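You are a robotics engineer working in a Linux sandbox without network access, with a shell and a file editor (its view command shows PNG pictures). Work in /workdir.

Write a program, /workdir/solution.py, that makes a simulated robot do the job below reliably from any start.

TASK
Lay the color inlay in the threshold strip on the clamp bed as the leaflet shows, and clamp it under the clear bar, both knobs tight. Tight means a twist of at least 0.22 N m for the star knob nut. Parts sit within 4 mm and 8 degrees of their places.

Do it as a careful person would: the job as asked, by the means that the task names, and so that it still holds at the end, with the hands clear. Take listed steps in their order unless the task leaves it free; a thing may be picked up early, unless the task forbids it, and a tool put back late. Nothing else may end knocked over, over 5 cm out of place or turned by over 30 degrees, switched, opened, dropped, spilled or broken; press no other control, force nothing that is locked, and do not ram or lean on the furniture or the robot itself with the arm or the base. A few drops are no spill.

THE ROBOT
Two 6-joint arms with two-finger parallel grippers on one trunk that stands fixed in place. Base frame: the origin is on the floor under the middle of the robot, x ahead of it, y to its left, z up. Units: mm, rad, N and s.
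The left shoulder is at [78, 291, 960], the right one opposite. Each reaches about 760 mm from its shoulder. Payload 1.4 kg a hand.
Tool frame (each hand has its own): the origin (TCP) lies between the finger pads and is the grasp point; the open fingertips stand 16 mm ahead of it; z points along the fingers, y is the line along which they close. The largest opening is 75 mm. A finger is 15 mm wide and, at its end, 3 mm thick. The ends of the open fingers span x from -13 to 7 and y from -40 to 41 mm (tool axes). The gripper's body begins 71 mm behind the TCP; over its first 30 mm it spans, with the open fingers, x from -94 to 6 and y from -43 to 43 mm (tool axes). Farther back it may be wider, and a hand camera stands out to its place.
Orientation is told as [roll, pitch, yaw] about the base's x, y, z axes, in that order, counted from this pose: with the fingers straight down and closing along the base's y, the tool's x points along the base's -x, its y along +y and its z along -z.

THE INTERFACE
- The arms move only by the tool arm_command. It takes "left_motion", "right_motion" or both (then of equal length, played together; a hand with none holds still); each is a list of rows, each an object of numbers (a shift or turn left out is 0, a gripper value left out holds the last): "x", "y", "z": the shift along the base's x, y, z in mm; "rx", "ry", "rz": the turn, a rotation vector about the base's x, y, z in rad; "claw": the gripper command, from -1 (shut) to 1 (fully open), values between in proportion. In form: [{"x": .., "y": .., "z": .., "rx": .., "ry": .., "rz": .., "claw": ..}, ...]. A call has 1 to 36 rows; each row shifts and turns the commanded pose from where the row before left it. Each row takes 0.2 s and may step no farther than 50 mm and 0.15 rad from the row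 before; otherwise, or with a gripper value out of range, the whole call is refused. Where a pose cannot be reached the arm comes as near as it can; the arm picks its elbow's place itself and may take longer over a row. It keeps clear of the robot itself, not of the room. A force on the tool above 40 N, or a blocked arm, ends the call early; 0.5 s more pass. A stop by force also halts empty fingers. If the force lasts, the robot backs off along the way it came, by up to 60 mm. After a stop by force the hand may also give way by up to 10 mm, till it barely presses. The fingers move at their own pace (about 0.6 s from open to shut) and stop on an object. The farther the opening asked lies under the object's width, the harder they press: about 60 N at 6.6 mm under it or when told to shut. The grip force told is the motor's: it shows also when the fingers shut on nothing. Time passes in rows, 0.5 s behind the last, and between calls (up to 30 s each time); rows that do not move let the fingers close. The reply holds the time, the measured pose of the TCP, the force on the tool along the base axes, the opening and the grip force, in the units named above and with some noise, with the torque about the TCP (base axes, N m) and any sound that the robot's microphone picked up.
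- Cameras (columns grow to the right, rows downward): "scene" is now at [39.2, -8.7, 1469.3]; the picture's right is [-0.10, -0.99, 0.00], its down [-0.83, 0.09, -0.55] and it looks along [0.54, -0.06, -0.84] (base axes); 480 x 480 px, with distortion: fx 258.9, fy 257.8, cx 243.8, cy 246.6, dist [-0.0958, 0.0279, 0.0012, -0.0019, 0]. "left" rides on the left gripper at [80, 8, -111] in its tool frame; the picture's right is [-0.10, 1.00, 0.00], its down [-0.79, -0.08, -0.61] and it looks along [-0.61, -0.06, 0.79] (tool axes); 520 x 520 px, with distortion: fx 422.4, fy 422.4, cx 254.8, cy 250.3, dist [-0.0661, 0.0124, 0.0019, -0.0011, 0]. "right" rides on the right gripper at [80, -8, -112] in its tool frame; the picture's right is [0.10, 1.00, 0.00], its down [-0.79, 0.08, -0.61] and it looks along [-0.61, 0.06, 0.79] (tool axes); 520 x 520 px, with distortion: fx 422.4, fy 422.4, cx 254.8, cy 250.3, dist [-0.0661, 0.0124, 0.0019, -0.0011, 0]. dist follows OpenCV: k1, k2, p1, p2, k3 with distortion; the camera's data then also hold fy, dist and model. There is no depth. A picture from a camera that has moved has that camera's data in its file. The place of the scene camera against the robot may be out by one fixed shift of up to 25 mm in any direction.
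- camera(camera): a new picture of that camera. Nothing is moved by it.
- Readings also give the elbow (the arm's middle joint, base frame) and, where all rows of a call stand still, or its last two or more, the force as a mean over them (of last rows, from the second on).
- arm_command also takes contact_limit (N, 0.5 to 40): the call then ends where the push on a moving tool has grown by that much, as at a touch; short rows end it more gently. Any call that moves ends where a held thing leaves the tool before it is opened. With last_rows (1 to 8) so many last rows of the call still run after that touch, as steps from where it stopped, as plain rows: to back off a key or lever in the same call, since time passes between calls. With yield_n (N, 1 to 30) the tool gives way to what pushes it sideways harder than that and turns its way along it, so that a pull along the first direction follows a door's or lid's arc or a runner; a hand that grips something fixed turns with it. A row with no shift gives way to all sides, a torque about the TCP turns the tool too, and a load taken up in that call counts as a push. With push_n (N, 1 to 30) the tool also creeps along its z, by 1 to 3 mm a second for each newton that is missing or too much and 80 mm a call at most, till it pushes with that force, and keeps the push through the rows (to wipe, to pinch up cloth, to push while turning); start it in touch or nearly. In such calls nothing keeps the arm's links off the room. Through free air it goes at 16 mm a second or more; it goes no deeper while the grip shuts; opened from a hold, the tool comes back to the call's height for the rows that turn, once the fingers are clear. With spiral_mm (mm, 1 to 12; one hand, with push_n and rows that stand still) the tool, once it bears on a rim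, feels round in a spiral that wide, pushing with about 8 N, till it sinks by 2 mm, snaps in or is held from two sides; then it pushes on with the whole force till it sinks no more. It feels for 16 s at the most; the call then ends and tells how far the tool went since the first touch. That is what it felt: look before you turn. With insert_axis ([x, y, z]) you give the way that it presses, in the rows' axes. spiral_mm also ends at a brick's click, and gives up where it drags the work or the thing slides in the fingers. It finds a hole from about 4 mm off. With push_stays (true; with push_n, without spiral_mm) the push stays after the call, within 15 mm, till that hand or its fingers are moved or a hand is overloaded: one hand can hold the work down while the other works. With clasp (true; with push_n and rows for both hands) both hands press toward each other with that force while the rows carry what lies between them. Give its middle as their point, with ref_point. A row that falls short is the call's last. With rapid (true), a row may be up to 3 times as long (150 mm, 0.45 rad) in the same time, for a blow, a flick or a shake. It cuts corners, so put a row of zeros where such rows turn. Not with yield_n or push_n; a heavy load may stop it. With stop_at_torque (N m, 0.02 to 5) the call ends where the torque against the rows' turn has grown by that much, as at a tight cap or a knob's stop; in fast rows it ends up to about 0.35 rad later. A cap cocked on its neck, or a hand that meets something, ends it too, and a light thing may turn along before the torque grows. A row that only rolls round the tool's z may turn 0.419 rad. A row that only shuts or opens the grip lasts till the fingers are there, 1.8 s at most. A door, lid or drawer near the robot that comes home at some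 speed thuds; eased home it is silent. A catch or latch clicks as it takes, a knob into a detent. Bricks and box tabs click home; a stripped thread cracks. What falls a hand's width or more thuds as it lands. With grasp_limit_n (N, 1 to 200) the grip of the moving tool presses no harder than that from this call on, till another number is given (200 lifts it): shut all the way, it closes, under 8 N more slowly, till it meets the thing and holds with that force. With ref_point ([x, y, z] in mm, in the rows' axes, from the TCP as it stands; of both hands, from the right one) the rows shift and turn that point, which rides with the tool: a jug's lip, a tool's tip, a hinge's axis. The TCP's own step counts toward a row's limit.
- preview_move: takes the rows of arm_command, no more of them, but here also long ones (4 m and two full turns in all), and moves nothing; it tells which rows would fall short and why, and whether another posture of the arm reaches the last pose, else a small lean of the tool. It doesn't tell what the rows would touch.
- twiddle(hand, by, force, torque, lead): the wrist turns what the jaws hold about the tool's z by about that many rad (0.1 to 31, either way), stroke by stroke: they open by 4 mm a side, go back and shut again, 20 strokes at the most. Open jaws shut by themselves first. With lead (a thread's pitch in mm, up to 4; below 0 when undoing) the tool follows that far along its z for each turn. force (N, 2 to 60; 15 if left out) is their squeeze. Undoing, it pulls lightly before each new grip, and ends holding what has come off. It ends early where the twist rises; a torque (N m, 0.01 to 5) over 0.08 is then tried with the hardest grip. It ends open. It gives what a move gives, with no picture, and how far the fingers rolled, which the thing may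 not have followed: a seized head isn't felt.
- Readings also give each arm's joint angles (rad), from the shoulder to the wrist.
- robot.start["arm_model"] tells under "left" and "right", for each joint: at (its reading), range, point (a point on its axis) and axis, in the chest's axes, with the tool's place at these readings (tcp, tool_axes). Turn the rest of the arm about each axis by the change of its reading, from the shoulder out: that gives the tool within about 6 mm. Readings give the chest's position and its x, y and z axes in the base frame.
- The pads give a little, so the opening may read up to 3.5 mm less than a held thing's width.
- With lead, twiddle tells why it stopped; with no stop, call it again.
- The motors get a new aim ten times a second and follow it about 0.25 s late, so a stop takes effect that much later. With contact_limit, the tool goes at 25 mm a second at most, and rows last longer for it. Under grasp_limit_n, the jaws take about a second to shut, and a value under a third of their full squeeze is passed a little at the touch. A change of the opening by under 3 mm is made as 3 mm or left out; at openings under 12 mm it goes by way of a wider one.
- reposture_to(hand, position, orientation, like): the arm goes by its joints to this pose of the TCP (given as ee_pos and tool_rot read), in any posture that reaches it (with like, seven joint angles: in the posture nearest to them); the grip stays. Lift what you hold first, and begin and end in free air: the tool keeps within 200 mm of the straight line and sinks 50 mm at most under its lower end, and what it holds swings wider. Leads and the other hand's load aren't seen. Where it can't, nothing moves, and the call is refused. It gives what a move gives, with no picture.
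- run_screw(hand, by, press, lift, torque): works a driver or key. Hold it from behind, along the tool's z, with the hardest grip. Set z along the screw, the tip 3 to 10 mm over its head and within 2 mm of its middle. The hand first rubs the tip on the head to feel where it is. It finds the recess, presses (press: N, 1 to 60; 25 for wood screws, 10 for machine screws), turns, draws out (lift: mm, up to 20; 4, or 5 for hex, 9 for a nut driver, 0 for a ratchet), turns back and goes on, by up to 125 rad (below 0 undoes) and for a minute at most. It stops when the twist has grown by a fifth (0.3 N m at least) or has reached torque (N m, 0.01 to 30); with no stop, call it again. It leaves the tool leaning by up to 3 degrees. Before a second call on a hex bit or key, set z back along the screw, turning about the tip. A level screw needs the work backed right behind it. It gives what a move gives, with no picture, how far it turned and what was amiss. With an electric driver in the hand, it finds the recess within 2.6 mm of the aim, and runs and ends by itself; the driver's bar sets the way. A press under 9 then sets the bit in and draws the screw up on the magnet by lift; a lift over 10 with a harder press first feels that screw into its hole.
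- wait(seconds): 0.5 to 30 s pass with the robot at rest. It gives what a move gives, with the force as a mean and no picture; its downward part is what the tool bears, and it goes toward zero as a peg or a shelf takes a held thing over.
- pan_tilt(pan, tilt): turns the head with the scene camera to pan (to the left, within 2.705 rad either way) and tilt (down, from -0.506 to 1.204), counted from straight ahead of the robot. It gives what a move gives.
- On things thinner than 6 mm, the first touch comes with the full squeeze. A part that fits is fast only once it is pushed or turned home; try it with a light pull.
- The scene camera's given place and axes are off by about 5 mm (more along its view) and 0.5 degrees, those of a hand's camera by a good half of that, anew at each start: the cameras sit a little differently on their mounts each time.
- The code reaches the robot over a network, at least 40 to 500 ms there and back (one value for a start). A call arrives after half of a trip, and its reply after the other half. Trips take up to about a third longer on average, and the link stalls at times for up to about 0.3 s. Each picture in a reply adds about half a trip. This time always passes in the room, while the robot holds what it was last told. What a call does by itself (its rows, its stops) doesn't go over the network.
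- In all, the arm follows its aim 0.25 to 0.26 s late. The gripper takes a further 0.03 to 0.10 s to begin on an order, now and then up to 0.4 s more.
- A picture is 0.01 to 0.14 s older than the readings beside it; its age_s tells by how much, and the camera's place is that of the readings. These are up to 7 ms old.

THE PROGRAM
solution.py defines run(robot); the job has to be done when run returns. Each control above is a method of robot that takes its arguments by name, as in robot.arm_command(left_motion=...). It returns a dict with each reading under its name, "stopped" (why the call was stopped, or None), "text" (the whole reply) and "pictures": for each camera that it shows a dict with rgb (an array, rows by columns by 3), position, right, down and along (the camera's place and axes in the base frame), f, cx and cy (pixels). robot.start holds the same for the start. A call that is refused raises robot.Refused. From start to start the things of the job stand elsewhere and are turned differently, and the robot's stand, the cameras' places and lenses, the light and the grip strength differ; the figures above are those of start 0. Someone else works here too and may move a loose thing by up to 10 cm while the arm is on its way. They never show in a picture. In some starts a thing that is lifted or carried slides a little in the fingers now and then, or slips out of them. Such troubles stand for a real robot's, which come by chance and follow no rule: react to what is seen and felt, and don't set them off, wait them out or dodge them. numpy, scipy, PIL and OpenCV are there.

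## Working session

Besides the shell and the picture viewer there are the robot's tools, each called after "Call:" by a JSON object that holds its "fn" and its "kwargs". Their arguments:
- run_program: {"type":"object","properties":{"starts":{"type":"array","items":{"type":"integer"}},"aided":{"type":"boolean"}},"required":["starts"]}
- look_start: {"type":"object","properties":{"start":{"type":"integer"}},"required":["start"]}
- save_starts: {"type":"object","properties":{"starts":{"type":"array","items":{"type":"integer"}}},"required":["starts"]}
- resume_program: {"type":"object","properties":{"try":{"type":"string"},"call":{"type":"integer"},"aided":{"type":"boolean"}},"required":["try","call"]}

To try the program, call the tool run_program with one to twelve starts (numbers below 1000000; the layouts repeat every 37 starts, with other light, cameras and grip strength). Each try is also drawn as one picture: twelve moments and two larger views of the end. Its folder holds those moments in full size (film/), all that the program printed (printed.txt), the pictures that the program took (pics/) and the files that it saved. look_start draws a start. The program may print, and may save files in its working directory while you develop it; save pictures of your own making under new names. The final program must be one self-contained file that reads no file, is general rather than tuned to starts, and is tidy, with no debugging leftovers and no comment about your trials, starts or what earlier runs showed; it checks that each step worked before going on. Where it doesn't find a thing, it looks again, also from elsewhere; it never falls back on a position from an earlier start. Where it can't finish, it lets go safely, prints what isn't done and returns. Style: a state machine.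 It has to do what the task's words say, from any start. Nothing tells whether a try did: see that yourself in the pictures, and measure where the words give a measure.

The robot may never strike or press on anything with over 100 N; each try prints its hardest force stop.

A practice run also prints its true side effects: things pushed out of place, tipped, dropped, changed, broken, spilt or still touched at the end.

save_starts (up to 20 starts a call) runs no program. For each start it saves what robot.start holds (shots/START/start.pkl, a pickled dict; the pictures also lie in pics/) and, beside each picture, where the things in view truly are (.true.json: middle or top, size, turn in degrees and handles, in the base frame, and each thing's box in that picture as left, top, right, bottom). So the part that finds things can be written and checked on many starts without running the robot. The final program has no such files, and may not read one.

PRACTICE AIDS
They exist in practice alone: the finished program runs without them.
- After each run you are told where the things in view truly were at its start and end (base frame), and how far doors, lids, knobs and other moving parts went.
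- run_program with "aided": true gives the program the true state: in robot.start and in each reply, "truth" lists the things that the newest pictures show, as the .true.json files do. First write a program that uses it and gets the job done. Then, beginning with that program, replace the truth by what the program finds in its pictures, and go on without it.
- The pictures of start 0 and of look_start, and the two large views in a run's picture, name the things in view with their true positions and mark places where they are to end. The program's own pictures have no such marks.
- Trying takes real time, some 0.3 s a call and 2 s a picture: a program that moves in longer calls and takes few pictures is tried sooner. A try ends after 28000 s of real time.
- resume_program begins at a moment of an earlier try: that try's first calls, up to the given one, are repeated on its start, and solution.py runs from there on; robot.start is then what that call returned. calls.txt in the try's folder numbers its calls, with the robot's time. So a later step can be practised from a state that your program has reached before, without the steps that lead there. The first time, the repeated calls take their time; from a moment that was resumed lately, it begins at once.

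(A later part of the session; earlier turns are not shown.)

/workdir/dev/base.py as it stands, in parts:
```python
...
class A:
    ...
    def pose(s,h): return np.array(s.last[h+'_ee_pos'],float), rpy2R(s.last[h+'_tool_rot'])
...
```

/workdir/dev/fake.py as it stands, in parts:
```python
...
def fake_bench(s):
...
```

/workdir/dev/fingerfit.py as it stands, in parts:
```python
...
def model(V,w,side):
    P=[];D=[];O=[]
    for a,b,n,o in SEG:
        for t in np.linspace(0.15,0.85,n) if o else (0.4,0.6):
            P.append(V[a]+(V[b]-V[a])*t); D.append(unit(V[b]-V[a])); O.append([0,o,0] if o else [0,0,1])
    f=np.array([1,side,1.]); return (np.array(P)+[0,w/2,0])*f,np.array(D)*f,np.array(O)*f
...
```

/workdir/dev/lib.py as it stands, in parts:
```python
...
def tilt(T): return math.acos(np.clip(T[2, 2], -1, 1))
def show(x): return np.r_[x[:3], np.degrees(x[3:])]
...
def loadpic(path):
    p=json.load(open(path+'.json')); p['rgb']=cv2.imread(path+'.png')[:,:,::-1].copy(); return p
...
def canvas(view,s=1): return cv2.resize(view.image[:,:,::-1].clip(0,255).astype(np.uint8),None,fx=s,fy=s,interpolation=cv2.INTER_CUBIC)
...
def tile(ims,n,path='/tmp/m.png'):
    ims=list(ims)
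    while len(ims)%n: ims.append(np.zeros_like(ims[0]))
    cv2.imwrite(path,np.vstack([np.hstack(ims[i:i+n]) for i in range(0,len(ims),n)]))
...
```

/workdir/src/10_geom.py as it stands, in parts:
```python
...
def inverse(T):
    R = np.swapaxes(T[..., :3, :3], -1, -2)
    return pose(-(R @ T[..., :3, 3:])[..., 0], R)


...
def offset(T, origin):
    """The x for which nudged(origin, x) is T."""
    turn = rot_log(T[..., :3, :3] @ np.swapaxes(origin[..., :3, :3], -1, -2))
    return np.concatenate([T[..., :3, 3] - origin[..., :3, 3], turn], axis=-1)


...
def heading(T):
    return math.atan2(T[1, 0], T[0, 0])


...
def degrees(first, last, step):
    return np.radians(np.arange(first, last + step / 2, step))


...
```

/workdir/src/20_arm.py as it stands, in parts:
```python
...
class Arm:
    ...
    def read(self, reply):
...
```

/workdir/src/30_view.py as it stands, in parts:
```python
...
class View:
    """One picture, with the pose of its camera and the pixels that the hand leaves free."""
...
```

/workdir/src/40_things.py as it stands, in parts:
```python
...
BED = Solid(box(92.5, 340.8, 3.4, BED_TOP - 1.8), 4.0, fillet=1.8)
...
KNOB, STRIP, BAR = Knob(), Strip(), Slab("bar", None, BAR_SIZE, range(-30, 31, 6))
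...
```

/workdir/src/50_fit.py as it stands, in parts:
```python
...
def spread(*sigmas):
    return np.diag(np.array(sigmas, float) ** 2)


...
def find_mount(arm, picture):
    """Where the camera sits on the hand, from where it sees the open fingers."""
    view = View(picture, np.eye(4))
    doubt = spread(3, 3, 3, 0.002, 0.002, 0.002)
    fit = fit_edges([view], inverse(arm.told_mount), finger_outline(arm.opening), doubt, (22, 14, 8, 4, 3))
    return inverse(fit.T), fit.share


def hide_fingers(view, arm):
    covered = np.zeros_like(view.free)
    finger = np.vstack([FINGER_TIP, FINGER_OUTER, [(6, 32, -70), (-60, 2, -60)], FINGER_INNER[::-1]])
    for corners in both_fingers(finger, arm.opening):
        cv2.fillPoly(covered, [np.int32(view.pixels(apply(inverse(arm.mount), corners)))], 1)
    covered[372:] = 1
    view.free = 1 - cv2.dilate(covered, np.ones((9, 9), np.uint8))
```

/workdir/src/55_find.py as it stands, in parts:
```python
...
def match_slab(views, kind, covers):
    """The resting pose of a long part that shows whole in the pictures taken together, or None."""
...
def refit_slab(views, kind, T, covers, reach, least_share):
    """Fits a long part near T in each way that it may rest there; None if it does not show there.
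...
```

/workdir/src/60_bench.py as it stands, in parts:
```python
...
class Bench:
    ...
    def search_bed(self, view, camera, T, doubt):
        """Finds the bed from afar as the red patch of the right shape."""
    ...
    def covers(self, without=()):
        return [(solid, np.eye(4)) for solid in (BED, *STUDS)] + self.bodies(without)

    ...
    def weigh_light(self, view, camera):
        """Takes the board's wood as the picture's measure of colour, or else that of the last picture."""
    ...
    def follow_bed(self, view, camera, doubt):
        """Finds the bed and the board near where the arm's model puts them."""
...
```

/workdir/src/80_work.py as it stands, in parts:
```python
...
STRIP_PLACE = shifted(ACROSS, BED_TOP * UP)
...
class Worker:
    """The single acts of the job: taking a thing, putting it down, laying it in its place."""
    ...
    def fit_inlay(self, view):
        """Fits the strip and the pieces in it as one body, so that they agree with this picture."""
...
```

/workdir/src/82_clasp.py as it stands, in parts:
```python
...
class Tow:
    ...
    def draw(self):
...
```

Call:
{"fn": "run_program", "kwargs": {"starts": [270,263,282,260,267,271,273,277,285,293]}}

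```text
start 270: the program ran to its end; ended at 1893 s after 813 calls; force stops 0; side effects: none; picture: runs/056_start270/film.png
truly, at the start (base frame, mm): grooved threshold strip middle [395.0, 93.0, 758.0], turned 76.0 degrees; blue inlay piece middle [398.0, 320.0, 758.0], turned -31.0 degrees; blue inlay piece middle [603.0, -121.0, 758.0], turned 154.0 degrees; brown inlay piece middle [452.0, -124.0, 758.0], turned 92.0 degrees; brown inlay piece middle [448.0, -294.0, 758.0], turned 149.0 degrees; green inlay piece middle [375.0, -122.0, 758.0], turned -111.0 degrees; green inlay piece middle [354.0, 384.0, 758.0], turned -24.0 degrees; pink inlay piece middle [608.0, 408.0, 758.0], turned -98.0 degrees; pink inlay piece middle [355.0, 442.0, 758.0], turned -90.0 degrees; black inlay piece middle [433.0, 434.0, 758.0], turned 170.0 degrees; black inlay piece middle [382.0, -180.0, 758.0], turned 35.0 degrees; clear pressure bar middle [613.0, 189.0, 758.0], turned 85.0 degrees; star knob nut middle [522.0, 387.0, 763.0], turned -45.0 degrees; star knob nut middle [627.0, -204.0, 763.0], turned 13.0 degrees; inlay parts board middle [497.0, 80.0, 746.0], turned -90.0 degrees; inlay clamp bed middle [517.0, 80.0, 782.0], turned -90.0 degrees
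truly, at the end (base frame, mm): grooved threshold strip middle [516.0, 81.0, 778.0], turned 90.0 degrees; blue inlay piece middle [516.0, 92.0, 787.0], turned 89.0 degrees; blue inlay piece middle [517.0, 67.0, 787.0], turned -92.0 degrees; brown inlay piece middle [516.0, 118.0, 787.0], turned 90.0 degrees; brown inlay piece middle [516.0, 43.0, 787.0], turned -90.0 degrees; green inlay piece middle [517.0, 19.0, 787.0], turned -90.0 degrees; green inlay piece middle [516.0, 142.0, 787.0], turned 90.0 degrees; pink inlay piece middle [517.0, 165.0, 787.0], turned 90.0 degrees; pink inlay piece middle [517.0, -4.0, 787.0], turned 90.0 degrees; black inlay piece middle [517.0, 186.0, 787.0], turned 90.0 degrees; black inlay piece middle [516.0, -25.0, 787.0], turned -90.0 degrees; clear pressure bar middle [518.0, 80.0, 799.0], turned 90.0 degrees; star knob nut middle [517.0, 232.0, 817.0], turned 141.0 degrees; star knob nut middle [516.0, -72.0, 817.0], turned -99.0 degrees; folded crew t-shirt middle [521.0, -709.0, 769.0], turned -89.0 degrees; folded crew t-shirt middle [538.0, -704.0, 749.0], turned -91.0 degrees
The inlay is laid and clamped.

start 263: the program ran to its end; ended at 2138 s after 963 calls; force stops 0; side effects: none; picture: runs/056_start263/film.png
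truly, at the start (base frame, mm): grooved threshold strip middle [258.0, -49.0, 758.0], turned 96.0 degrees; blue inlay piece middle [252.0, 296.0, 758.0], turned 8.0 degrees; blue inlay piece middle [358.0, -499.0, 746.0], turned -15.0 degrees; brown inlay piece middle [425.0, -305.0, 758.0], turned 155.0 degrees; brown inlay piece middle [503.0, -394.0, 758.0], turned 75.0 degrees; green inlay piece middle [263.0, -491.0, 750.0], turned 44.0 degrees; green inlay piece middle [442.0, 234.0, 758.0], turned -112.0 degrees; pink inlay piece middle [466.0, 305.0, 758.0], turned 112.0 degrees; pink inlay piece middle [327.0, 169.0, 758.0], turned -36.0 degrees; black inlay piece middle [386.0, 326.0, 758.0], turned -52.0 degrees; black inlay piece middle [322.0, -363.0, 758.0], turned 138.0 degrees; clear pressure bar middle [578.0, 71.0, 755.0], turned 72.0 degrees; star knob nut middle [412.0, 173.0, 763.0], turned -76.0 degrees; star knob nut middle [413.0, -391.0, 763.0], turned -113.0 degrees; inlay clamp bed middle [417.0, -70.0, 782.0], turned -90.0 degrees; inlay parts board middle [397.0, -70.0, 746.0], turned -90.0 degrees
truly, at the end (base frame, mm): grooved threshold strip middle [417.0, -70.0, 778.0], turned 90.0 degrees; blue inlay piece middle [418.0, -57.0, 787.0], turned -91.0 degrees; blue inlay piece middle [417.0, -83.0, 787.0], turned 89.0 degrees; brown inlay piece middle [418.0, -32.0, 787.0], turned 90.0 degrees; brown inlay piece middle [417.0, -108.0, 787.0], turned -90.0 degrees; green inlay piece middle [417.0, -131.0, 787.0], turned -90.0 degrees; green inlay piece middle [417.0, -9.0, 787.0], turned 90.0 degrees; pink inlay piece middle [417.0, -155.0, 787.0], turned 90.0 degrees; pink inlay piece middle [418.0, 15.0, 787.0], turned -90.0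 degrees; black inlay piece middle [418.0, 35.0, 787.0], turned 90.0 degrees; black inlay piece middle [417.0, -175.0, 787.0], turned -90.0 degrees; clear pressure bar middle [418.0, -70.0, 799.0], turned 90.0 degrees; star knob nut middle [417.0, 82.0, 817.0], turned -173.0 degrees; star knob nut middle [417.0, -222.0, 817.0], turned 82.0 degrees; towel middle [583.0, 455.0, 763.0], its own corners [[664.0, 477.0, 761.0], [506.0, 523.0, 745.0], [493.0, 442.0, 745.0], [663.0, 393.0, 779.0]], 23% lying open; towel tub middle [582.0, 458.0, 770.0], turned -90.0 degrees
The inlay is laid and clamped.

start 282: the program ran to its end; ended at 1898 s after 853 calls; force stops 0; side effects: none; picture: runs/056_start282/film.png
truly, at the start (base frame, mm): grooved threshold strip middle [325.0, 9.0, 758.0], turned -101.0 degrees; blue inlay piece middle [337.0, 260.0, 758.0], turned -80.0 degrees; blue inlay piece middle [504.0, -277.0, 758.0], turned -84.0 degrees; brown inlay piece middle [339.0, -246.0, 758.0], turned -25.0 degrees; brown inlay piece middle [451.0, -351.0, 758.0], turned -179.0 degrees; green inlay piece middle [623.0, -182.0, 746.0], turned -14.0 degrees; green inlay piece middle [368.0, 416.0, 758.0], turned -96.0 degrees; pink inlay piece middle [501.0, 386.0, 758.0], turned -58.0 degrees; pink inlay piece middle [370.0, 324.0, 758.0], turned -37.0 degrees; black inlay piece middle [471.0, 264.0, 758.0], turned 27.0 degrees; black inlay piece middle [421.0, -186.0, 758.0], turned 93.0 degrees; clear pressure bar middle [616.0, 109.0, 756.0], turned 113.0 degrees; star knob nut middle [548.0, 311.0, 763.0], turned -95.0 degrees; star knob nut middle [368.0, -393.0, 751.0], turned -22.0 degrees; inlay clamp bed middle [467.0, 30.0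, 782.0], turned -90.0 degrees; inlay parts board middle [447.0, 30.0, 746.0], turned -90.0 degrees
truly, at the end (base frame, mm): grooved threshold strip middle [466.0, 31.0, 778.0], turned -90.0 degrees; blue inlay piece middle [466.0, 44.0, 787.0], turned -91.0 degrees; blue inlay piece middle [466.0, 18.0, 787.0], turned -90.0 degrees; brown inlay piece middle [467.0, 69.0, 787.0], turned 90.0 degrees; brown inlay piece middle [466.0, -7.0, 787.0], turned -90.0 degrees; green inlay piece middle [466.0, -31.0, 787.0], turned -90.0 degrees; green inlay piece middle [466.0, 92.0, 787.0], turned 90.0 degrees; pink inlay piece middle [466.0, -54.0, 787.0], turned -90.0 degrees; pink inlay piece middle [466.0, 116.0, 787.0], turned -90.0 degrees; black inlay piece middle [467.0, 136.0, 787.0], turned 90.0 degrees; black inlay piece middle [465.0, -75.0, 787.0], turned -90.0 degrees; clear pressure bar middle [467.0, 31.0, 799.0], turned 90.0 degrees; star knob nut middle [467.0, 183.0, 817.0], turned -153.0 degrees; star knob nut middle [466.0, -121.0, 817.0], turned -123.0 degrees; folded crew t-shirt middle [471.0, -759.0, 769.0], turned -89.0 degrees; folded crew t-shirt middle [488.0, -754.0, 749.0], turned -91.0 degrees
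The inlay is laid and clamped.

start 260: the program ran to its end; ended at 276 s after 116 calls; force stops 0; side effects: none; picture: runs/056_start260/film.png
truly, at the start (base frame, mm): grooved threshold strip middle [402.0, -20.0, 758.0], turned -90.0 degrees; blue inlay piece middle [387.0, 210.0, 758.0], turned -80.0 degrees; blue inlay piece middle [432.0, -434.0, 746.0], turned -71.0 degrees; brown inlay piece middle [360.0, -247.0, 758.0], turned -89.0 degrees; brown inlay piece middle [599.0, -347.0, 758.0], turned 49.0 degrees; green inlay piece middle [342.0, -468.0, 746.0], turned 159.0 degrees; green inlay piece middle [375.0, 334.0, 758.0], turned 130.0 degrees; pink inlay piece middle [536.0, 308.0, 758.0], turned 97.0 degrees; pink inlay piece middle [533.0, 389.0, 754.0], turned 162.0 degrees; black inlay piece middle [468.0, 282.0, 758.0], turned -149.0 degrees; black inlay piece middle [524.0, -378.0, 758.0], turned 14.0 degrees; clear pressure bar middle [647.0, -54.0, 758.0], turned 96.0 degrees; star knob nut middle [575.0, 247.0, 763.0], turned -70.0 degrees; star knob nut middle [361.0, -410.0, 763.0], turned -15.0 degrees
truly, at the end (base frame, mm): grooved threshold strip middle [518.0, -19.0, 778.0], turned -90.0 degrees; blue inlay piece middle [387.0, 210.0, 758.0], turned -80.0 degrees; blue inlay piece middle [432.0, -434.0, 746.0], turned -71.0 degrees; brown inlay piece middle [360.0, -247.0, 758.0], turned -89.0 degrees; brown inlay piece middle [599.0, -347.0, 758.0], turned 49.0 degrees; green inlay piece middle [342.0, -468.0, 746.0], turned 159.0 degrees; green inlay piece middle [375.0, 334.0, 758.0], turned 130.0 degrees; pink inlay piece middle [536.0, 308.0, 758.0], turned 97.0 degrees; pink inlay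 piece middle [533.0, 389.0, 754.0], turned 162.0 degrees; black inlay piece middle [468.0, 282.0, 758.0], turned -149.0 degrees; black inlay piece middle [524.0, -378.0, 758.0], turned 14.0 degrees; clear pressure bar middle [647.0, -54.0, 758.0], turned 96.0 degrees; star knob nut middle [575.0, 247.0, 763.0], turned -70.0 degrees; star knob nut middle [361.0, -410.0, 763.0], turned -15.0 degrees
Not done: laying a strip, laying a black piece, laying a black piece, laying a pink piece, laying a pink piece, laying a green piece, laying a green piece, laying a brown piece, laying a brown piece, laying a blue piece, laying a blue piece, laying a bar, laying a knob, laying a knob, tightening the knobs (the strip is not where it was).

start 267: the program ran to its end; ended at 2354 s after 978 calls; force stops 0; side effects: none; picture: runs/056_start267/film.png
truly, at the start (base frame, mm): grooved threshold strip middle [352.0, -20.0, 758.0], turned -90.0 degrees; blue inlay piece middle [337.0, 210.0, 758.0], turned -80.0 degrees; blue inlay piece middle [576.0, -235.0, 758.0], turned -79.0 degrees; brown inlay piece middle [306.0, -367.0, 758.0], turned 86.0 degrees; brown inlay piece middle [464.0, -446.0, 746.0], turned 26.0 degrees; green inlay piece middle [285.0, -222.0, 755.0], turned 130.0 degrees; green inlay piece middle [434.0, 210.0, 758.0], turned -137.0 degrees; pink inlay piece middle [555.0, 213.0, 758.0], turned 21.0 degrees; pink inlay piece middle [325.0, 315.0, 758.0], turned 124.0 degrees; black inlay piece middle [351.0, 392.0, 753.0], turned 168.0 degrees; black inlay piece middle [322.0, -450.0, 746.0], turned 75.0 degrees; clear pressure bar middle [635.0, -136.0, 746.0], turned -91.0 degrees; star knob nut middle [478.0, 320.0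, 763.0], turned 137.0 degrees; star knob nut middle [278.0, -295.0, 752.0], turned 136.0 degrees; inlay clamp bed middle [467.0, -20.0, 782.0], turned -90.0 degrees; inlay parts board middle [447.0, -20.0, 746.0], turned -90.0 degrees
truly, at the end (base frame, mm): grooved threshold strip middle [467.0, -19.0, 778.0], turned -90.0 degrees; blue inlay piece middle [467.0, -7.0, 787.0], turned -90.0 degrees; blue inlay piece middle [467.0, -30.0, 787.0], turned -90.0 degrees; brown inlay piece middle [467.0, 19.0, 787.0], turned 89.0 degrees; brown inlay piece middle [467.0, -57.0, 787.0], turned -90.0 degrees; green inlay piece middle [468.0, -80.0, 787.0], turned -90.0 degrees; green inlay piece middle [467.0, 43.0, 787.0], turned 90.0 degrees; pink inlay piece middle [467.0, 66.0, 787.0], turned -90.0 degrees; pink inlay piece middle [467.0, -103.0, 787.0], turned 90.0 degrees; black inlay piece middle [467.0, 87.0, 787.0], turned 90.0 degrees; black inlay piece middle [467.0, -124.0, 787.0], turned -90.0 degrees; clear pressure bar middle [468.0, -20.0, 799.0], turned -90.0 degrees; star knob nut middle [467.0, 133.0, 817.0], turned 80.0 degrees; star knob nut middle [467.0, -171.0, 817.0], turned 14.0 degrees; folded crew t-shirt middle [471.0, -809.0, 769.0], turned -89.0 degrees
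The inlay is laid and clamped.

start 271: the program ran to its end; ended at 2554 s after 1209 calls; force stops 0; side effects: none; picture: runs/056_start271/film.png
truly, at the start (base frame, mm): grooved threshold strip middle [452.0, -70.0, 758.0], turned -90.0 degrees; blue inlay piece middle [420.0, 288.0, 758.0], turned -120.0 degrees; blue inlay piece middle [395.0, -277.0, 758.0], turned -142.0 degrees; brown inlay piece middle [432.0, -485.0, 746.0], turned -59.0 degrees; brown inlay piece middle [512.0, -371.0, 758.0], turned -25.0 degrees; green inlay piece middle [517.0, -293.0, 758.0], turned 71.0 degrees; green inlay piece middle [540.0, 286.0, 758.0], turned 97.0 degrees; pink inlay piece middle [438.0, 159.0, 758.0], turned 71.0 degrees; pink inlay piece middle [504.0, 156.0, 758.0], turned -117.0 degrees; black inlay piece middle [488.0, 326.0, 758.0], turned -172.0 degrees; black inlay piece middle [589.0, -303.0, 758.0], turned -38.0 degrees; clear pressure bar middle [710.0, -232.0, 757.0], turned 70.0 degrees; star knob nut middle [462.0, 219.0, 763.0], turned -180.0 degrees; star knob nut middle [521.0, -432.0, 763.0], turned 133.0 degrees; inlay parts board middle [547.0, -70.0, 746.0], turned -90.0 degrees; inlay clamp bed middle [567.0, -70.0, 782.0], turned -90.0 degrees
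truly, at the end (base frame, mm): grooved threshold strip middle [566.0, -70.0, 778.0], turned -90.0 degrees; blue inlay piece middle [567.0, -84.0, 787.0], turned 88.0 degrees; blue inlay piece middle [567.0, -59.0, 787.0], turned 89.0 degrees; brown inlay piece middle [566.0, -108.0, 787.0], turned -91.0 degrees; brown inlay piece middle [567.0, -32.0, 787.0], turned 90.0 degrees; green inlay piece middle [566.0, -132.0, 787.0], turned -90.0 degrees; green inlay piece middle [567.0, -9.0, 787.0], turned 90.0 degrees; pink inlay piece middle [567.0, 14.0, 787.0], turned -90.0 degrees; pink inlay piece middle [566.0, -155.0, 787.0], turned -90.0 degrees; black inlay piece middle [568.0, 35.0, 787.0], turned 90.0 degrees; black inlay piece middle [565.0, -176.0, 787.0], turned -90.0 degrees; clear pressure bar middle [567.0, -71.0, 799.0], turned 90.0 degrees; star knob nut middle [567.0, 82.0, 817.0], turned -23.0 degrees; star knob nut middle [566.0, -222.0, 817.0], turned -3.0 degrees
The inlay is laid and clamped.

start 273: the program ran to its end; ended at 1969 s after 894 calls; force stops 0; side effects: none; picture: runs/056_start273/film.png
truly, at the start (base frame, mm): grooved threshold strip middle [295.0, 23.0, 758.0], turned -85.0 degrees; blue inlay piece middle [337.0, 210.0, 758.0], turned -80.0 degrees; blue inlay piece middle [417.0, -409.0, 758.0], turned 131.0 degrees; brown inlay piece middle [370.0, -333.0, 758.0], turned -25.0 degrees; brown inlay piece middle [502.0, -356.0, 758.0], turned 56.0 degrees; green inlay piece middle [348.0, -434.0, 746.0], turned 106.0 degrees; green inlay piece middle [506.0, 341.0, 758.0], turned -12.0 degrees; pink inlay piece middle [410.0, 224.0, 758.0], turned -143.0 degrees; pink inlay piece middle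 [352.0, 331.0, 758.0], turned -155.0 degrees; black inlay piece middle [401.0, 393.0, 752.0], turned 178.0 degrees; black inlay piece middle [585.0, -306.0, 758.0], turned -88.0 degrees; clear pressure bar middle [612.0, -22.0, 755.0], turned 85.0 degrees; star knob nut middle [524.0, 217.0, 763.0], turned 46.0 degrees; star knob nut middle [310.0, -303.0, 763.0], turned -98.0 degrees; inlay clamp bed middle [467.0, -20.0, 782.0], turned -90.0 degrees; inlay parts board middle [447.0, -20.0, 746.0], turned -90.0 degrees
truly, at the end (base frame, mm): grooved threshold strip middle [467.0, -20.0, 778.0], turned -90.0 degrees; blue inlay piece middle [466.0, -8.0, 787.0], turned -90.0 degrees; blue inlay piece middle [467.0, -32.0, 787.0], turned -89.0 degrees; brown inlay piece middle [466.0, 18.0, 787.0], turned 89.0 degrees; brown inlay piece middle [466.0, -57.0, 787.0], turned -90.0 degrees; green inlay piece middle [467.0, -81.0, 787.0], turned -90.0 degrees; green inlay piece middle [466.0, 42.0, 787.0], turned 90.0 degrees; pink inlay piece middle [466.0, 65.0, 787.0], turned 90.0 degrees; pink inlay piece middle [467.0, -105.0, 787.0], turned 90.0 degrees; black inlay piece middle [467.0, 86.0, 787.0], turned 90.0 degrees; black inlay piece middle [466.0, -125.0, 787.0], turned -90.0 degrees; clear pressure bar middle [468.0, -19.0, 799.0], turned 90.0 degrees; star knob nut middle [467.0, 133.0, 817.0], turned -39.0 degrees; star knob nut middle [467.0, -171.0, 817.0], turned 86.0 degrees; folded crew t-shirt middle [471.0, -809.0, 769.0], turned -89.0 degrees
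The inlay is laid and clamped.

start 277: the program ran to its end; ended at 2016 s after 995 calls; force stops 0; side effects: none; picture: runs/056_start277/film.png
truly, at the start (base frame, mm): grooved threshold strip middle [299.0, 105.0, 758.0], turned -86.0 degrees; blue inlay piece middle [323.0, 453.0, 758.0], turned -41.0 degrees; blue inlay piece middle [622.0, -116.0, 746.0], turned -180.0 degrees; brown inlay piece middle [421.0, -349.0, 746.0], turned 169.0 degrees; brown inlay piece middle [316.0, -368.0, 746.0], turned -30.0 degrees; green inlay piece middle [533.0, -266.0, 758.0], turned -69.0 degrees; green inlay piece middle [407.0, 310.0, 758.0], turned -85.0 degrees; pink inlay piece middle [407.0, 375.0, 758.0], turned -90.0 degrees; pink inlay piece middle [307.0, 322.0, 758.0], turned -152.0 degrees; black inlay piece middle [551.0, 406.0, 758.0], turned 124.0 degrees; black inlay piece middle [493.0, -163.0, 758.0], turned -20.0 degrees; clear pressure bar middle [634.0, 78.0, 754.0], turned -74.0 degrees; star knob nut middle [477.0, 366.0, 763.0], turned -1.0 degrees; star knob nut middle [328.0, -301.0, 763.0], turned 162.0 degrees; inlay parts board middle [447.0, 80.0, 746.0], turned -90.0 degrees; inlay clamp bed middle [467.0, 80.0, 782.0], turned -90.0 degrees
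truly, at the end (base frame, mm): grooved threshold strip middle [467.0, 81.0, 778.0], turned -90.0 degrees; blue inlay piece middle [467.0, 69.0, 787.0], turned -92.0 degrees; blue inlay piece middle [467.0, 94.0, 787.0], turned -90.0 degrees; brown inlay piece middle [467.0, 119.0, 787.0], turned 90.0 degrees; brown inlay piece middle [467.0, 44.0, 787.0], turned -90.0 degrees; green inlay piece middle [467.0, 20.0, 787.0], turned -90.0 degrees; green inlay piece middle [467.0, 143.0, 787.0], turned 90.0 degrees; pink inlay piece middle [467.0, -4.0, 787.0], turned -90.0 degrees; pink inlay piece middle [468.0, 166.0, 787.0], turned 90.0 degrees; black inlay piece middle [468.0, 187.0, 787.0], turned 90.0 degrees; black inlay piece middle [466.0, -24.0, 787.0], turned -90.0 degrees; clear pressure bar middle [467.0, 81.0, 799.0], turned -90.0 degrees; star knob nut middle [467.0, 233.0, 817.0], turned -128.0 degrees; star knob nut middle [466.0, -71.0, 817.0], turned -113.0 degrees; folded crew t-shirt middle [471.0, -709.0, 769.0], turned -89.0 degrees; folded crew t-shirt middle [488.0, -704.0, 749.0], turned -91.0 degrees
The inlay is laid and clamped.

start 285: the program ran to its end; ended at 2259 s after 991 calls; force stops 0; side effects: none; picture: runs/056_start285/film.png
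truly, at the start (base frame, mm): grooved threshold strip middle [352.0, 80.0, 758.0], turned -90.0 degrees; blue inlay piece middle [331.0, 352.0, 758.0], turned 62.0 degrees; blue inlay piece middle [335.0, -353.0, 746.0], turned 81.0 degrees; brown inlay piece middle [601.0, -125.0, 758.0], turned -152.0 degrees; brown inlay piece middle [308.0, -121.0, 758.0], turned -1.0 degrees; green inlay piece middle [527.0, -233.0, 758.0], turned -18.0 degrees; green inlay piece middle [541.0, 325.0, 758.0], turned 173.0 degrees; pink inlay piece middle [415.0, 506.0, 751.0], turned 162.0 degrees; pink inlay piece middle [297.0, 424.0, 758.0], turned 150.0 degrees; black inlay piece middle [430.0, 368.0, 758.0], turned -92.0 degrees; black inlay piece middle [457.0, -306.0, 758.0], turned 92.0 degrees; clear pressure bar middle [608.0, 101.0, 756.0], turned -93.0 degrees; star knob nut middle [321.0, 498.0, 752.0], turned 130.0 degrees; star knob nut middle [279.0, -208.0, 752.0], turned 51.0 degrees; inlay clamp bed middle [467.0, 80.0, 782.0], turned -90.0 degrees; inlay parts board middle [447.0, 80.0, 746.0], turned -90.0 degrees
truly, at the end (base frame, mm): grooved threshold strip middle [467.0, 81.0, 778.0], turned 90.0 degrees; blue inlay piece middle [467.0, 92.0, 787.0], turned -90.0 degrees; blue inlay piece middle [467.0, 67.0, 787.0], turned -91.0 degrees; brown inlay piece middle [467.0, 43.0, 787.0], turned -90.0 degrees; brown inlay piece middle [467.0, 119.0, 787.0], turned 90.0 degrees; green inlay piece middle [467.0, 20.0, 787.0], turned -90.0 degrees; green inlay piece middle [467.0, 142.0, 787.0], turned 90.0 degrees; pink inlay piece middle [467.0, -4.0, 787.0], turned 90.0 degrees; pink inlay piece middle [467.0, 166.0, 787.0], turned 90.0 degrees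; black inlay piece middle [467.0, 186.0, 787.0], turned 90.0 degrees; black inlay piece middle [466.0, -24.0, 787.0], turned -90.0 degrees; clear pressure bar middle [468.0, 80.0, 799.0], turned -90.0 degrees; star knob nut middle [467.0, 233.0, 817.0], turned -102.0 degrees; star knob nut middle [467.0, -71.0, 817.0], turned -25.0 degrees; folded crew t-shirt middle [471.0, -709.0, 769.0], turned -89.0 degrees; folded crew t-shirt middle [488.0, -704.0, 749.0], turned -91.0 degrees
The inlay is laid and clamped.

start 293: the program ran to its end; ended at 2744 s after 1207 calls; force stops 0; side effects: none; picture: runs/056_start293/film.png
truly, at the start (base frame, mm): grooved threshold strip middle [452.0, -70.0, 758.0], turned -90.0 degrees; blue inlay piece middle [437.0, 160.0, 758.0], turned -80.0 degrees; brown inlay piece middle [480.0, -360.0, 758.0], turned 67.0 degrees; brown inlay piece middle [375.0, -282.0, 750.0], turned 173.0 degrees; green inlay piece middle [471.0, -503.0, 746.0], turned 92.0 degrees; green inlay piece middle [507.0, 160.0, 758.0], turned -85.0 degrees; pink inlay piece middle [642.0, 248.0, 758.0], turned -30.0 degrees; pink inlay piece middle [434.0, 248.0, 758.0], turned -6.0 degrees; black inlay piece middle [583.0, 165.0, 758.0], turned -74.0 degrees; black inlay piece middle [538.0, -438.0, 758.0], turned -10.0 degrees; clear pressure bar middle [667.0, -70.0, 758.0], turned -90.0 degrees; star knob nut middle [576.0, 292.0, 763.0], turned -114.0 degrees; star knob nut middle [377.0, -417.0, 755.0], turned -72.0 degrees; inlay parts board middle [547.0, -70.0, 746.0], turned -90.0 degrees; inlay clamp bed middle [567.0, -70.0, 782.0], turned -90.0 degrees
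truly, at the end (base frame, mm): grooved threshold strip middle [566.0, -70.0, 778.0], turned -90.0 degrees; blue inlay piece middle [566.0, -58.0, 787.0], turned 90.0 degrees; blue inlay piece middle [566.0, -82.0, 787.0], turned -91.0 degrees; brown inlay piece middle [566.0, -107.0, 787.0], turned -90.0 degrees; brown inlay piece middle [566.0, -32.0, 787.0], turned 90.0 degrees; green inlay piece middle [566.0, -131.0, 787.0], turned -90.0 degrees; green inlay piece middle [566.0, -9.0, 787.0], turned 90.0 degrees; pink inlay piece middle [566.0, 15.0, 787.0], turned -90.0 degrees; pink inlay piece middle [566.0, -154.0, 787.0], turned 90.0 degrees; black inlay piece middle [566.0, 35.0, 787.0], turned 90.0 degrees; black inlay piece middle [566.0, -175.0, 787.0], turned -90.0 degrees; clear pressure bar middle [567.0, -70.0, 799.0], turned -90.0 degrees; star knob nut middle [567.0, 82.0, 817.0], turned 96.0 degrees; star knob nut middle [566.0, -222.0, 817.0], turned -70.0 degrees
The inlay is laid and clamped.
```

```bash
cd /workdir && cmp solution.py bak/17/final_solution.py; python3 - <<'E'
import cv2, glob, numpy as np
fs=sorted(glob.glob('runs/056_start260/pics/*.png')); print(len(fs),[f.split('/')[-1][:-4] for f in fs])
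fs=fs[17:47]
ims=[]
for f in fs:
    im=cv2.resize(cv2.imread(f),(280,280)); cv2.putText(im,f.split('/')[-1][:-4],(3,15),0,0.5,(0,0,255),1); ims.append(im)
while len(ims)%6: ims.append(0*ims[0])
cv2.imwrite('/tmp/t.png',np.vstack([np.hstack(ims[i:i+6]) for i in range(0,len(ims),6)]))
E
```

```text
37 ['000_left', '000_right', '000_scene', '003_scene', '006_left', '009_left', '012_left', '015_left', '017_left', '020_left', '023_left', '027_right', '030_right', '033_right', '036_right', '038_right', '041_right', '043_right', '046_right', '058_right', '062_right', '063_left', '077_right', '080_right', '085_right', '087_right', '092_right', '095_right', '099_right', '102_right', '106_right', '109_right', '113_right', '116_right', '120_right', '123_right', '142_right']
```

View /tmp/t.png

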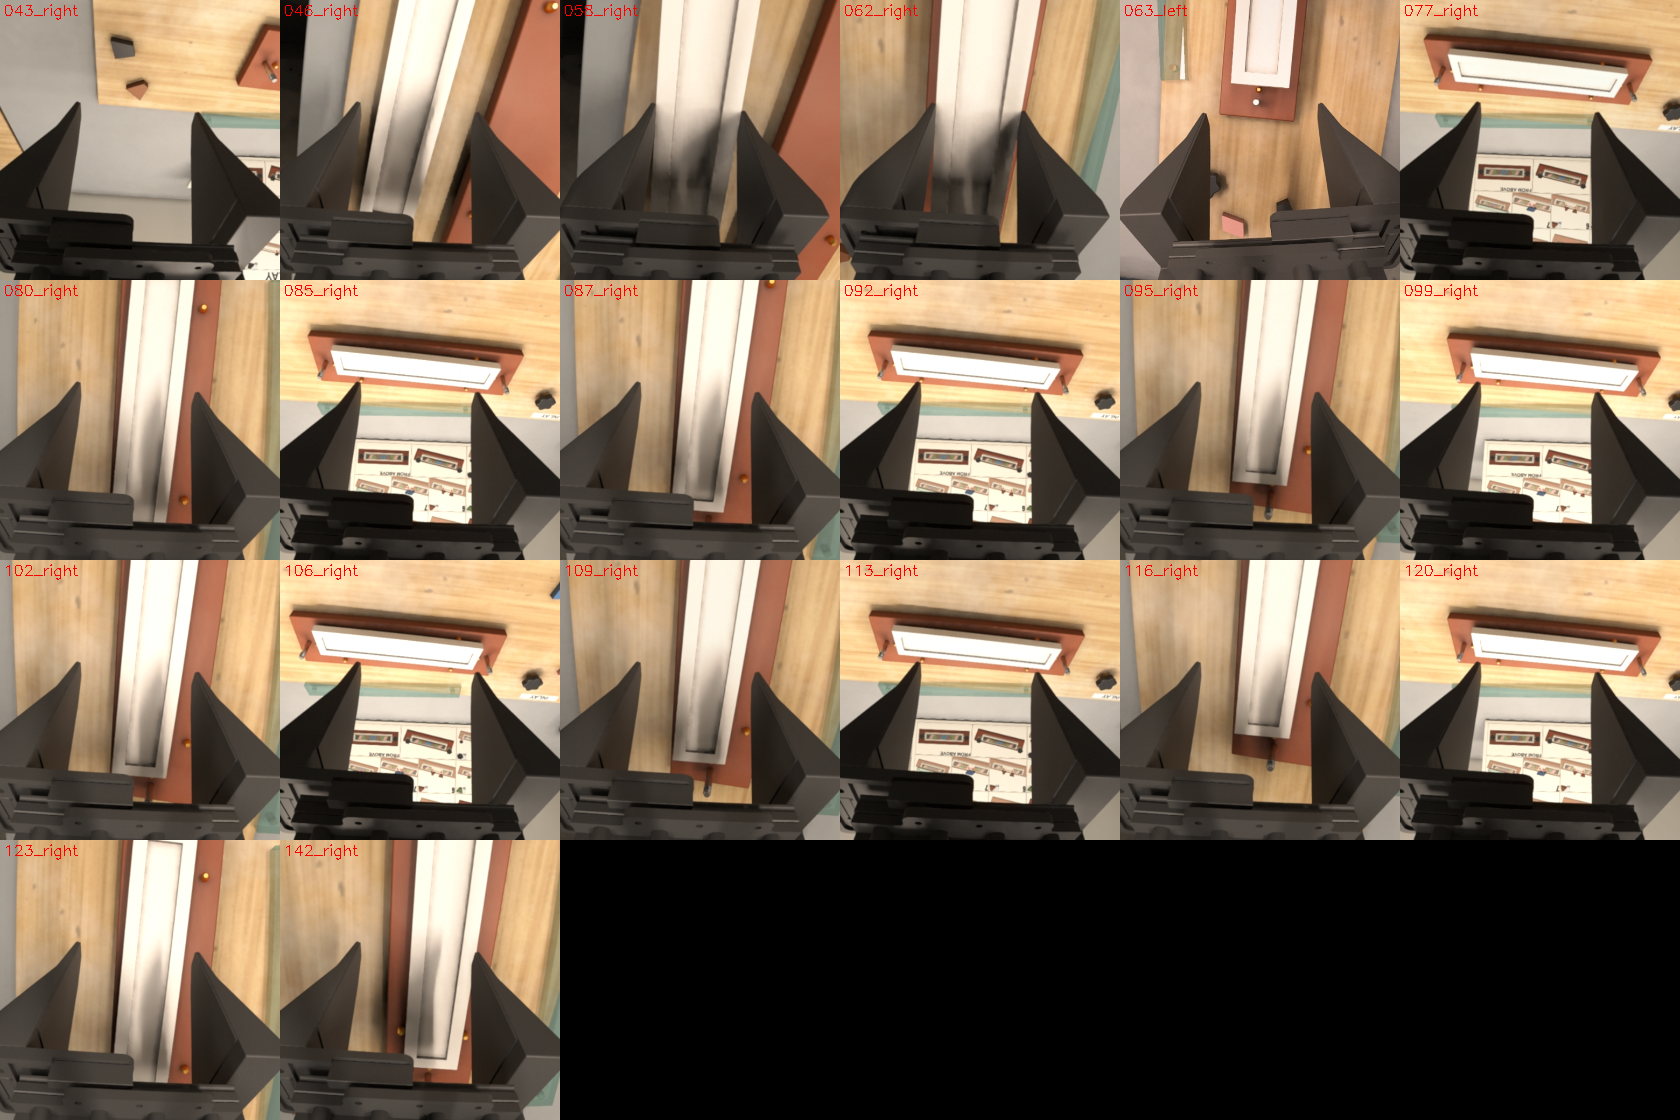

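```bash
cd /workdir && sed -n 45,116p runs/056_start260/calls.txt | awk '{printf "%s:%s ",$1,substr($4,1,3)}'; echo; cat > /tmp/x0.py <<'E'
exec(open('dev/fake.py').read())
def rig(run,bed):
    b=fake_bench(1)
    for t in b.things: t.T=None
    for a in b.arms:
        a.opening=75.; a.model.base=inverse(pose([*bed,752])); a.cor=None
        a.mount=find_mount(a,loadpic(f'runs/{run}/pics/000_{a.name}'))[0]
    def load(name):
        arm=b.arms[name.endswith('right')]
        v=View(loadpic(f'runs/{run}/pics/'+name)); hide_fingers(v,arm); v.T=arm.model.base@v.told
        to=np.eye(6); to[:3,3:]=np.cross(np.eye(3),v.T[:3,3]); doubt=to@spread(12,12,12,.06,.06,.06)@to.T
        if arm.cor is None:
            fit=b.search_bed(v,arm.name,np.eye(4),doubt); arm.cor=inverse(v.T)@inverse(fit.T)@v.T
        v.T=v.T@arm.cor
        for k in (16,64): fit=b.follow_bed(v,arm.name,doubt/k); v.T=inverse(fit.T)@v.T
        b.weigh_light(v,arm.name); v.info=(name,round(fit.share,2),fit.count); return v
    return b,load
E
cat > /tmp/x1.py <<'E'
exec(open('/tmp/x0.py').read())
b,load=rig('056_start260',(517,-20)); load('027_right'); w=Worker(b); ims=[]
for n in (77,80,85,87,95,99,102,109,116,123,142):
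    w.strip.T=STRIP_PLACE; v=load('%03d_right'%n); f=w.fit_inlay(v)
    e=STRIP.edged; STRIP.edged=e[:1]; w.strip.T=STRIP_PLACE; g=w.fit_inlay(v); STRIP.edged=e
    print(v.info,round(f.share,2),f.count,show(offset(f.T,STRIP_PLACE)),'| outer only',round(g.share,2),g.count,show(offset(g.T,STRIP_PLACE)))
    if n in (77,80,85,95,116,142):
        im=canvas(v); draw(im,v,BED,np.eye(4),1,(255,0,0)); [draw(im,v,s,f.T,1,(0,160,0),True) for s in STRIP.edged]; ims.append(im)
tile(ims,3)
E
python3 /tmp/x1.py; echo; for f in runs/04[04689]*/dbg.txt runs/05[013]*/dbg.txt; do awk '/STATE CHECK \(.strip/{p=1} p&&/inlay/{printf "%s ",$2; p=0}' $f; done
```

```text
45:arm 46:cam 47:cam 48:arm 49:arm 50:arm 51:arm 52:arm 53:arm 54:arm 55:arm 56:arm 57:arm 58:cam 59:arm 60:cam 61:arm 62:arm 63:arm 64:cam 65:arm 66:cam 67:arm 68:arm 69:arm 70:cam 71:arm 72:cam 73:arm 74:arm 75:arm 76:cam 77:arm 78:cam 79:arm 80:arm 81:arm 82:cam 83:arm 84:cam 85:arm 86:arm 87:arm 88:cam 89:arm 90:cam 91:arm 92:arm 93:arm 94:cam 95:arm 96:cam 97:arm 98:arm 99:arm 100:arm 101:arm 102:arm 103:arm 104:arm 105:arm 106:arm 107:arm 108:arm 109:arm 110:arm 111:arm 112:arm 113:cam 114:arm 115:arm 116:arm 
('077_right', 0.9, 441) 0.16 94 [-1.6 -0.1 -0.1 -0.  -0.   0.2] | outer only 0.13 40 [-1.1 -0.  -0.1 -0.  -0.   0.1]
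('080_right', 0.85, 117) 0.16 17 [ 1.2 -0.  -0.   0.   0.   0.1] | outer only 0.16 17 [ 1.2 -0.  -0.   0.   0.   0.1]
('085_right', 0.87, 407) 0.3 173 [-2.7 -0.  -0.4  0.1 -0.  -0.5] | outer only 0.28 84 [-1.9  0.1 -0.3  0.  -0.  -0.3]
('087_right', 0.83, 118) 0.18 20 [ 0.7 -0.  -0.   0.   0.   0.1] | outer only 0.18 20 [ 0.7 -0.  -0.   0.   0.   0.1]
('095_right', 0.88, 110) 0.21 26 [ 0.3 -0.  -0.  -0.   0.  -0. ] | outer only 0.22 24 [ 0.3 -0.  -0.  -0.   0.  -0. ]
('099_right', 0.88, 415) 0.3 171 [-2.7 -0.3 -0.4  0.1 -0.  -0.5] | outer only 0.28 84 [-1.9 -0.3 -0.2  0.  -0.  -0.3]
('102_right', 0.87, 110) 0.22 24 [ 0.4 -0.  -0.   0.   0.   0. ] | outer only 0.22 24 [ 0.4 -0.  -0.   0.   0.   0. ]
('109_right', 0.85, 110) 0.23 30 [ 0.4  0.1 -0.   0.   0.   0. ] | outer only 0.2 23 [ 0.5 -0.  -0.   0.   0.   0. ]
('116_right', 0.85, 140) 0.27 35 [ 0.1 -0.9  0.1 -0.   0.  -0.1] | outer only 0.18 21 [ 0.  -0.   0.  -0.  -0.  -0.1]
('123_right', 0.85, 116) 0.19 23 [ 0.9 -0.  -0.   0.   0.   0.1] | outer only 0.11 11 [ 0.9  0.  -0.   0.   0.   0.1]
('142_right', 0.88, 91) 0.81 206 [ 0.7 -0.   0.3 -0.  -0.  -0.3] | outer only 1.0 100 [ 0.7 -0.   0.2 -0.  -0.  -0.3]

1.0 1.0 1.0 1.0 1.0 1.0 1.0 0.98 1.0 0.84 1.0 0.99 1.0 1.0 0.99 0.98 1.0 1.0 0.97 0.99 1.0 1.0 1.0 1.0 1.0 1.0 1.0 1.0 1.0 1.0 0.99 1.0 1.0 0.85 0.99 0.96 1.0 1.0 1.0 0.98 0.99 0.99 0.97 0.96 1.0 0.99 1.0 0.99 1.0 1.0 1.0 1.0 1.0 1.0 1.0 1.0 1.0 1.0 1.0 0.98 1.0 1.0 1.0 1.0 1.0 1.0 
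```

View /tmp/m.png

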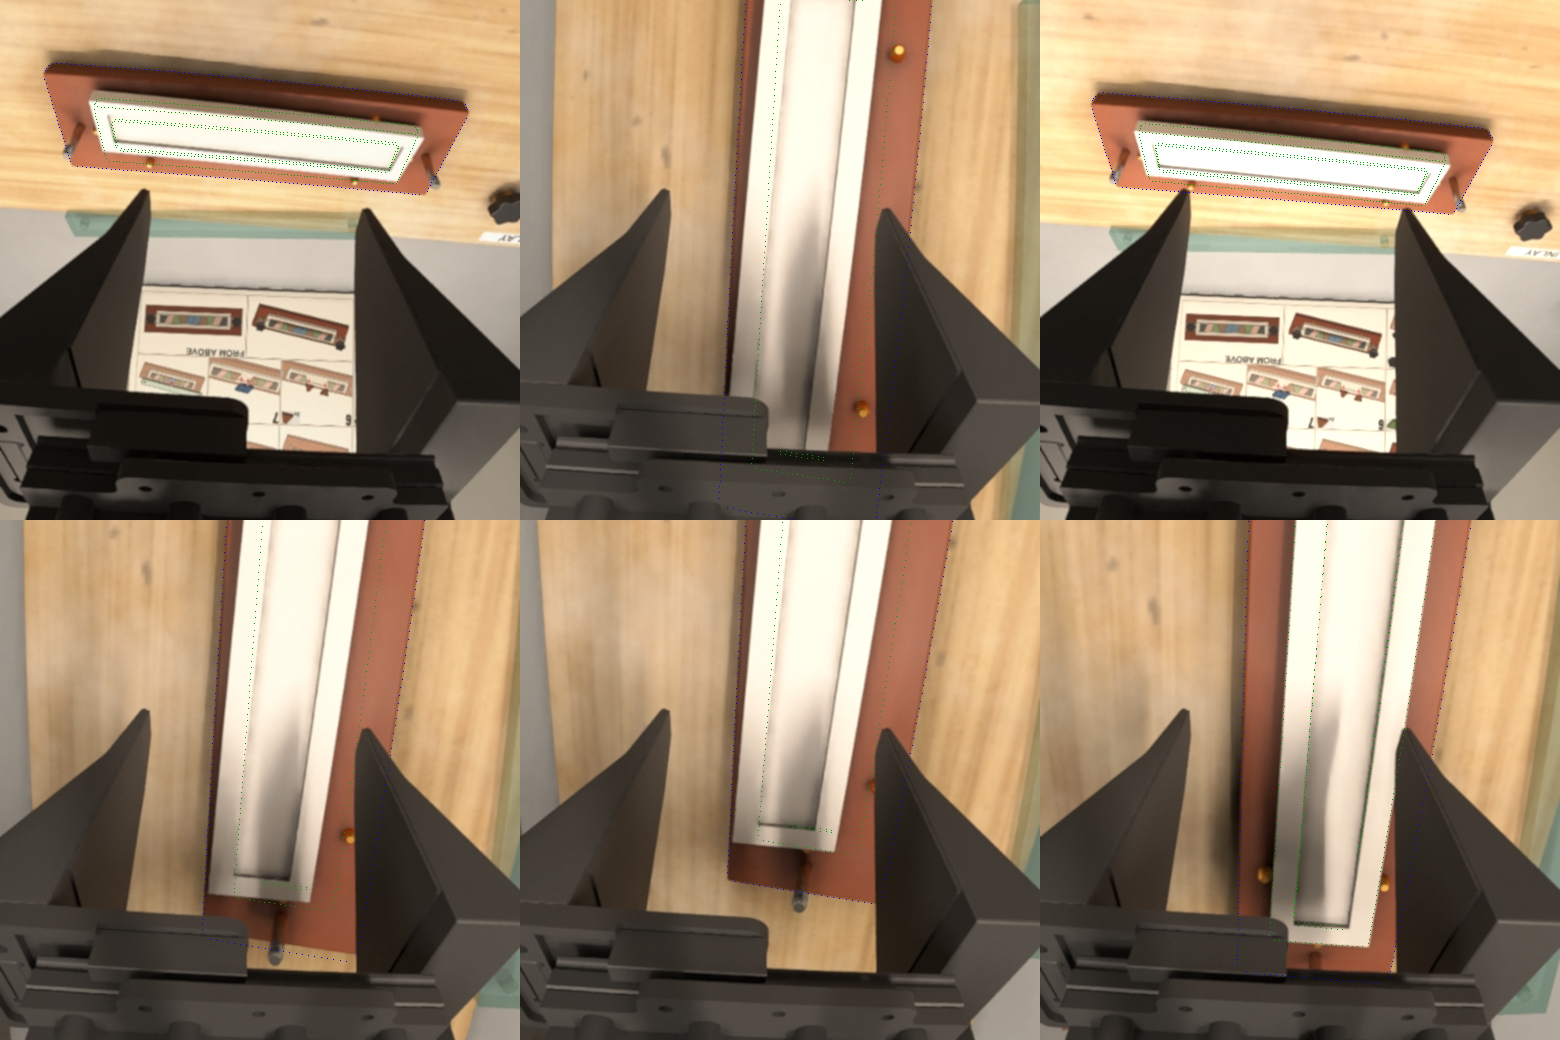

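```bash
cd /workdir && sed -n '40,60p;96,116p' runs/056_start260/calls.txt | awk '{printf "%s:%s:%s ",$1,$2,substr($4,1,3)}'; echo; grep -n "^PINS\|^BED_TOP\|^STUD" -A1 src/40_things.py; cat > /tmp/x2.py <<'E'
exec(open('/tmp/x0.py').read())
b,load=rig('056_start260',(517,-20)); load('027_right'); w=Worker(b); ims=[]; QUIET[0]=False
def sh(T): return None if T is None else (T[:3,3],round(np.degrees(heading(T)),1),round(np.degrees(tilt(T)),1))
for a,c in ((77,80),(85,87),(92,95),(99,102),(106,109),(113,116),(120,123)):
    va,vc=load('%03d_right'%a),load('%03d_right'%c); print('==',a,c)
    T=match_slab([va],STRIP,b.covers()); print(sh(T))
    if T is None: continue
    T2=refit_slab([vc],STRIP,T,b.covers(),14,0.6); print(sh(T2))
    if a in (77,85,92):
      for v in (va,vc):
        im=canvas(v); [draw(im,v,s,T,1,(0,160,0),True) for s in STRIP.edged]; ims.append(im)
tile(ims[::2]+ims[1::2],3)
E
python3 /tmp/x2.py
```

```text
40:102.5:arm 41:103.7:arm 42:106.7:arm 43:107.0:cam 44:110.3:arm 45:114.9:arm 46:115.1:cam 47:115.6:cam 48:120.7:arm 49:121.9:arm 50:126.5:arm 51:127.7:arm 52:129.0:arm 53:130.2:arm 54:131.4:arm 55:134.2:arm 56:135.9:arm 57:140.3:arm 58:140.6:cam 59:147.1:arm 60:147.4:cam 96:238.2:cam 97:242.6:arm 98:244.2:arm 99:246.8:arm 100:248.5:arm 101:249.9:arm 102:252.5:arm 103:253.8:arm 104:255.0:arm 105:256.4:arm 106:257.8:arm 107:258.9:arm 108:261.7:arm 109:263.1:arm 110:264.3:arm 111:265.5:arm 112:267.8:arm 113:268.1:cam 114:270.1:arm 115:271.3:arm 116:276.3:arm 
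8:BED_TOP, STUD_TOP, STUD_PLACE, STUD_RADIUS = 20.0, 60.3, 152.3, 4.0
9-STRIP_SIZE, GROOVE_SIZE = (264.0, 56.0, 12.0), (241.4, 30.6, 3.0)
--
20:PINS = [Solid(lathe([(4, BED_TOP), (4, BED_TOP + 4.5), (2, BED_TOP + 7.8)], centre), 1.5)
21-        for centre in [(0, 136.9), (0, -136.9), *itertools.product((-32.7, 32.7), (-95.2, 95.2))]]
22:STUDS = [Solid(lathe([(STUD_RADIUS, BED_TOP), (STUD_RADIUS, STUD_TOP - 1.5), (3, STUD_TOP)], (0, y)), 2.0)
23-         for y in (STUD_PLACE, -STUD_PLACE)]
== 77 80
slab strip 1.63 1.53 [ 15. -12.]
  way 0 0.0 0 0.0 [ 15. -12.   0.] 0.0
  propped 0.78 445 [-22.6  -6.9  39.5] 11.03
(array([-22.6,  -6.9,  39.5]), np.float64(88.7), np.float64(11.0))
  way 0 0.0 0 0.0 [-21.5  -6.9   0. ] 0.0
  propped 0.52 166 [-22.1  -3.   29.8] 4.47
None
== 85 87
slab strip 1.58 1.53 [ 18. -15.]
  way 0 0.0 0 0.0 [ 18. -15.   0.] 0.0
  propped 0.69 397 [-24.3 -18.2  39.7] 10.44
(array([-24.3, -18.2,  39.7]), np.float64(88.7), np.float64(10.4))
  way 0 0.0 0 0.0 [-15.4 -18.4   0. ] 0.0
  propped 0.36 113 [-22.1 -22.7  19.3] 3.8
None
== 92 95
slab strip 1.59 1.53 [ 18. -15.]
  way 0 0.0 0 0.0 [ 18. -15.   0.] 0.0
  propped 0.69 398 [-24.3 -18.   39.6] 10.52
(array([-24.3, -18. ,  39.6]), np.float64(88.7), np.float64(10.5))
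  way 0 0.0 0 0.0 [-15.4 -18.3   0. ] 0.0
  propped 0.37 118 [-21.9 -19.4  19.2] 3.69
None
== 99 102
slab strip 1.54 1.53 [18. 21.]
  way 0 0.0 0 0.0 [18. 21.  0.] 0.0
  propped 0.69 396 [-23.5  15.4  39.6] 10.46
(array([-23.5,  15.4,  39.6]), np.float64(88.7), np.float64(10.5))
  way 0 0.0 0 0.0 [-14.5  15.1   0. ] 0.0
  propped 0.39 134 [-17.6  15.2  38.6] 28.9
None
== 106 109
slab strip 1.6 1.53 [ 18. -15.]
  way 0 0.0 0 0.0 [ 18. -15.   0.] 0.0
  propped 0.77 443 [-24.   -5.4  39.6] 10.43
(array([-24. ,  -5.4,  39.6]), np.float64(88.7), np.float64(10.4))
  way 0 0.0 0 0.0 [-14.9  -5.7   0. ] 0.0
  propped 0.37 121 [-21.3  -4.7  19.3] 5.09
None
== 113 116
slab strip 1.6 1.53 [ 18. -15.]
  way 0 0.0 0 0.0 [ 18. -15.   0.] 0.0
  propped 0.69 397 [-24.4 -18.1  39.7] 10.7
(array([-24.4, -18.1,  39.7]), np.float64(88.7), np.float64(10.7))
  way 0 0.0 0 0.0 [-15.6 -18.4   0. ] 0.0
  propped 0.41 123 [-23.5 -18.   40.7] 2.1
None
== 120 123
slab strip 1.55 1.53 [18. 21.]
  way 0 0.0 0 0.0 [18. 21.  0.] 0.0
  propped 0.7 400 [-23.5  15.4  39.6] 10.55
(array([-23.5,  15.4,  39.6]), np.float64(88.7), np.float64(10.5))
  way 0 0.0 0 0.0 [-15.7  15.3   0. ] 0.0
  propped 0.35 119 [-18.6  15.4  39.1] 24.66
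None
```

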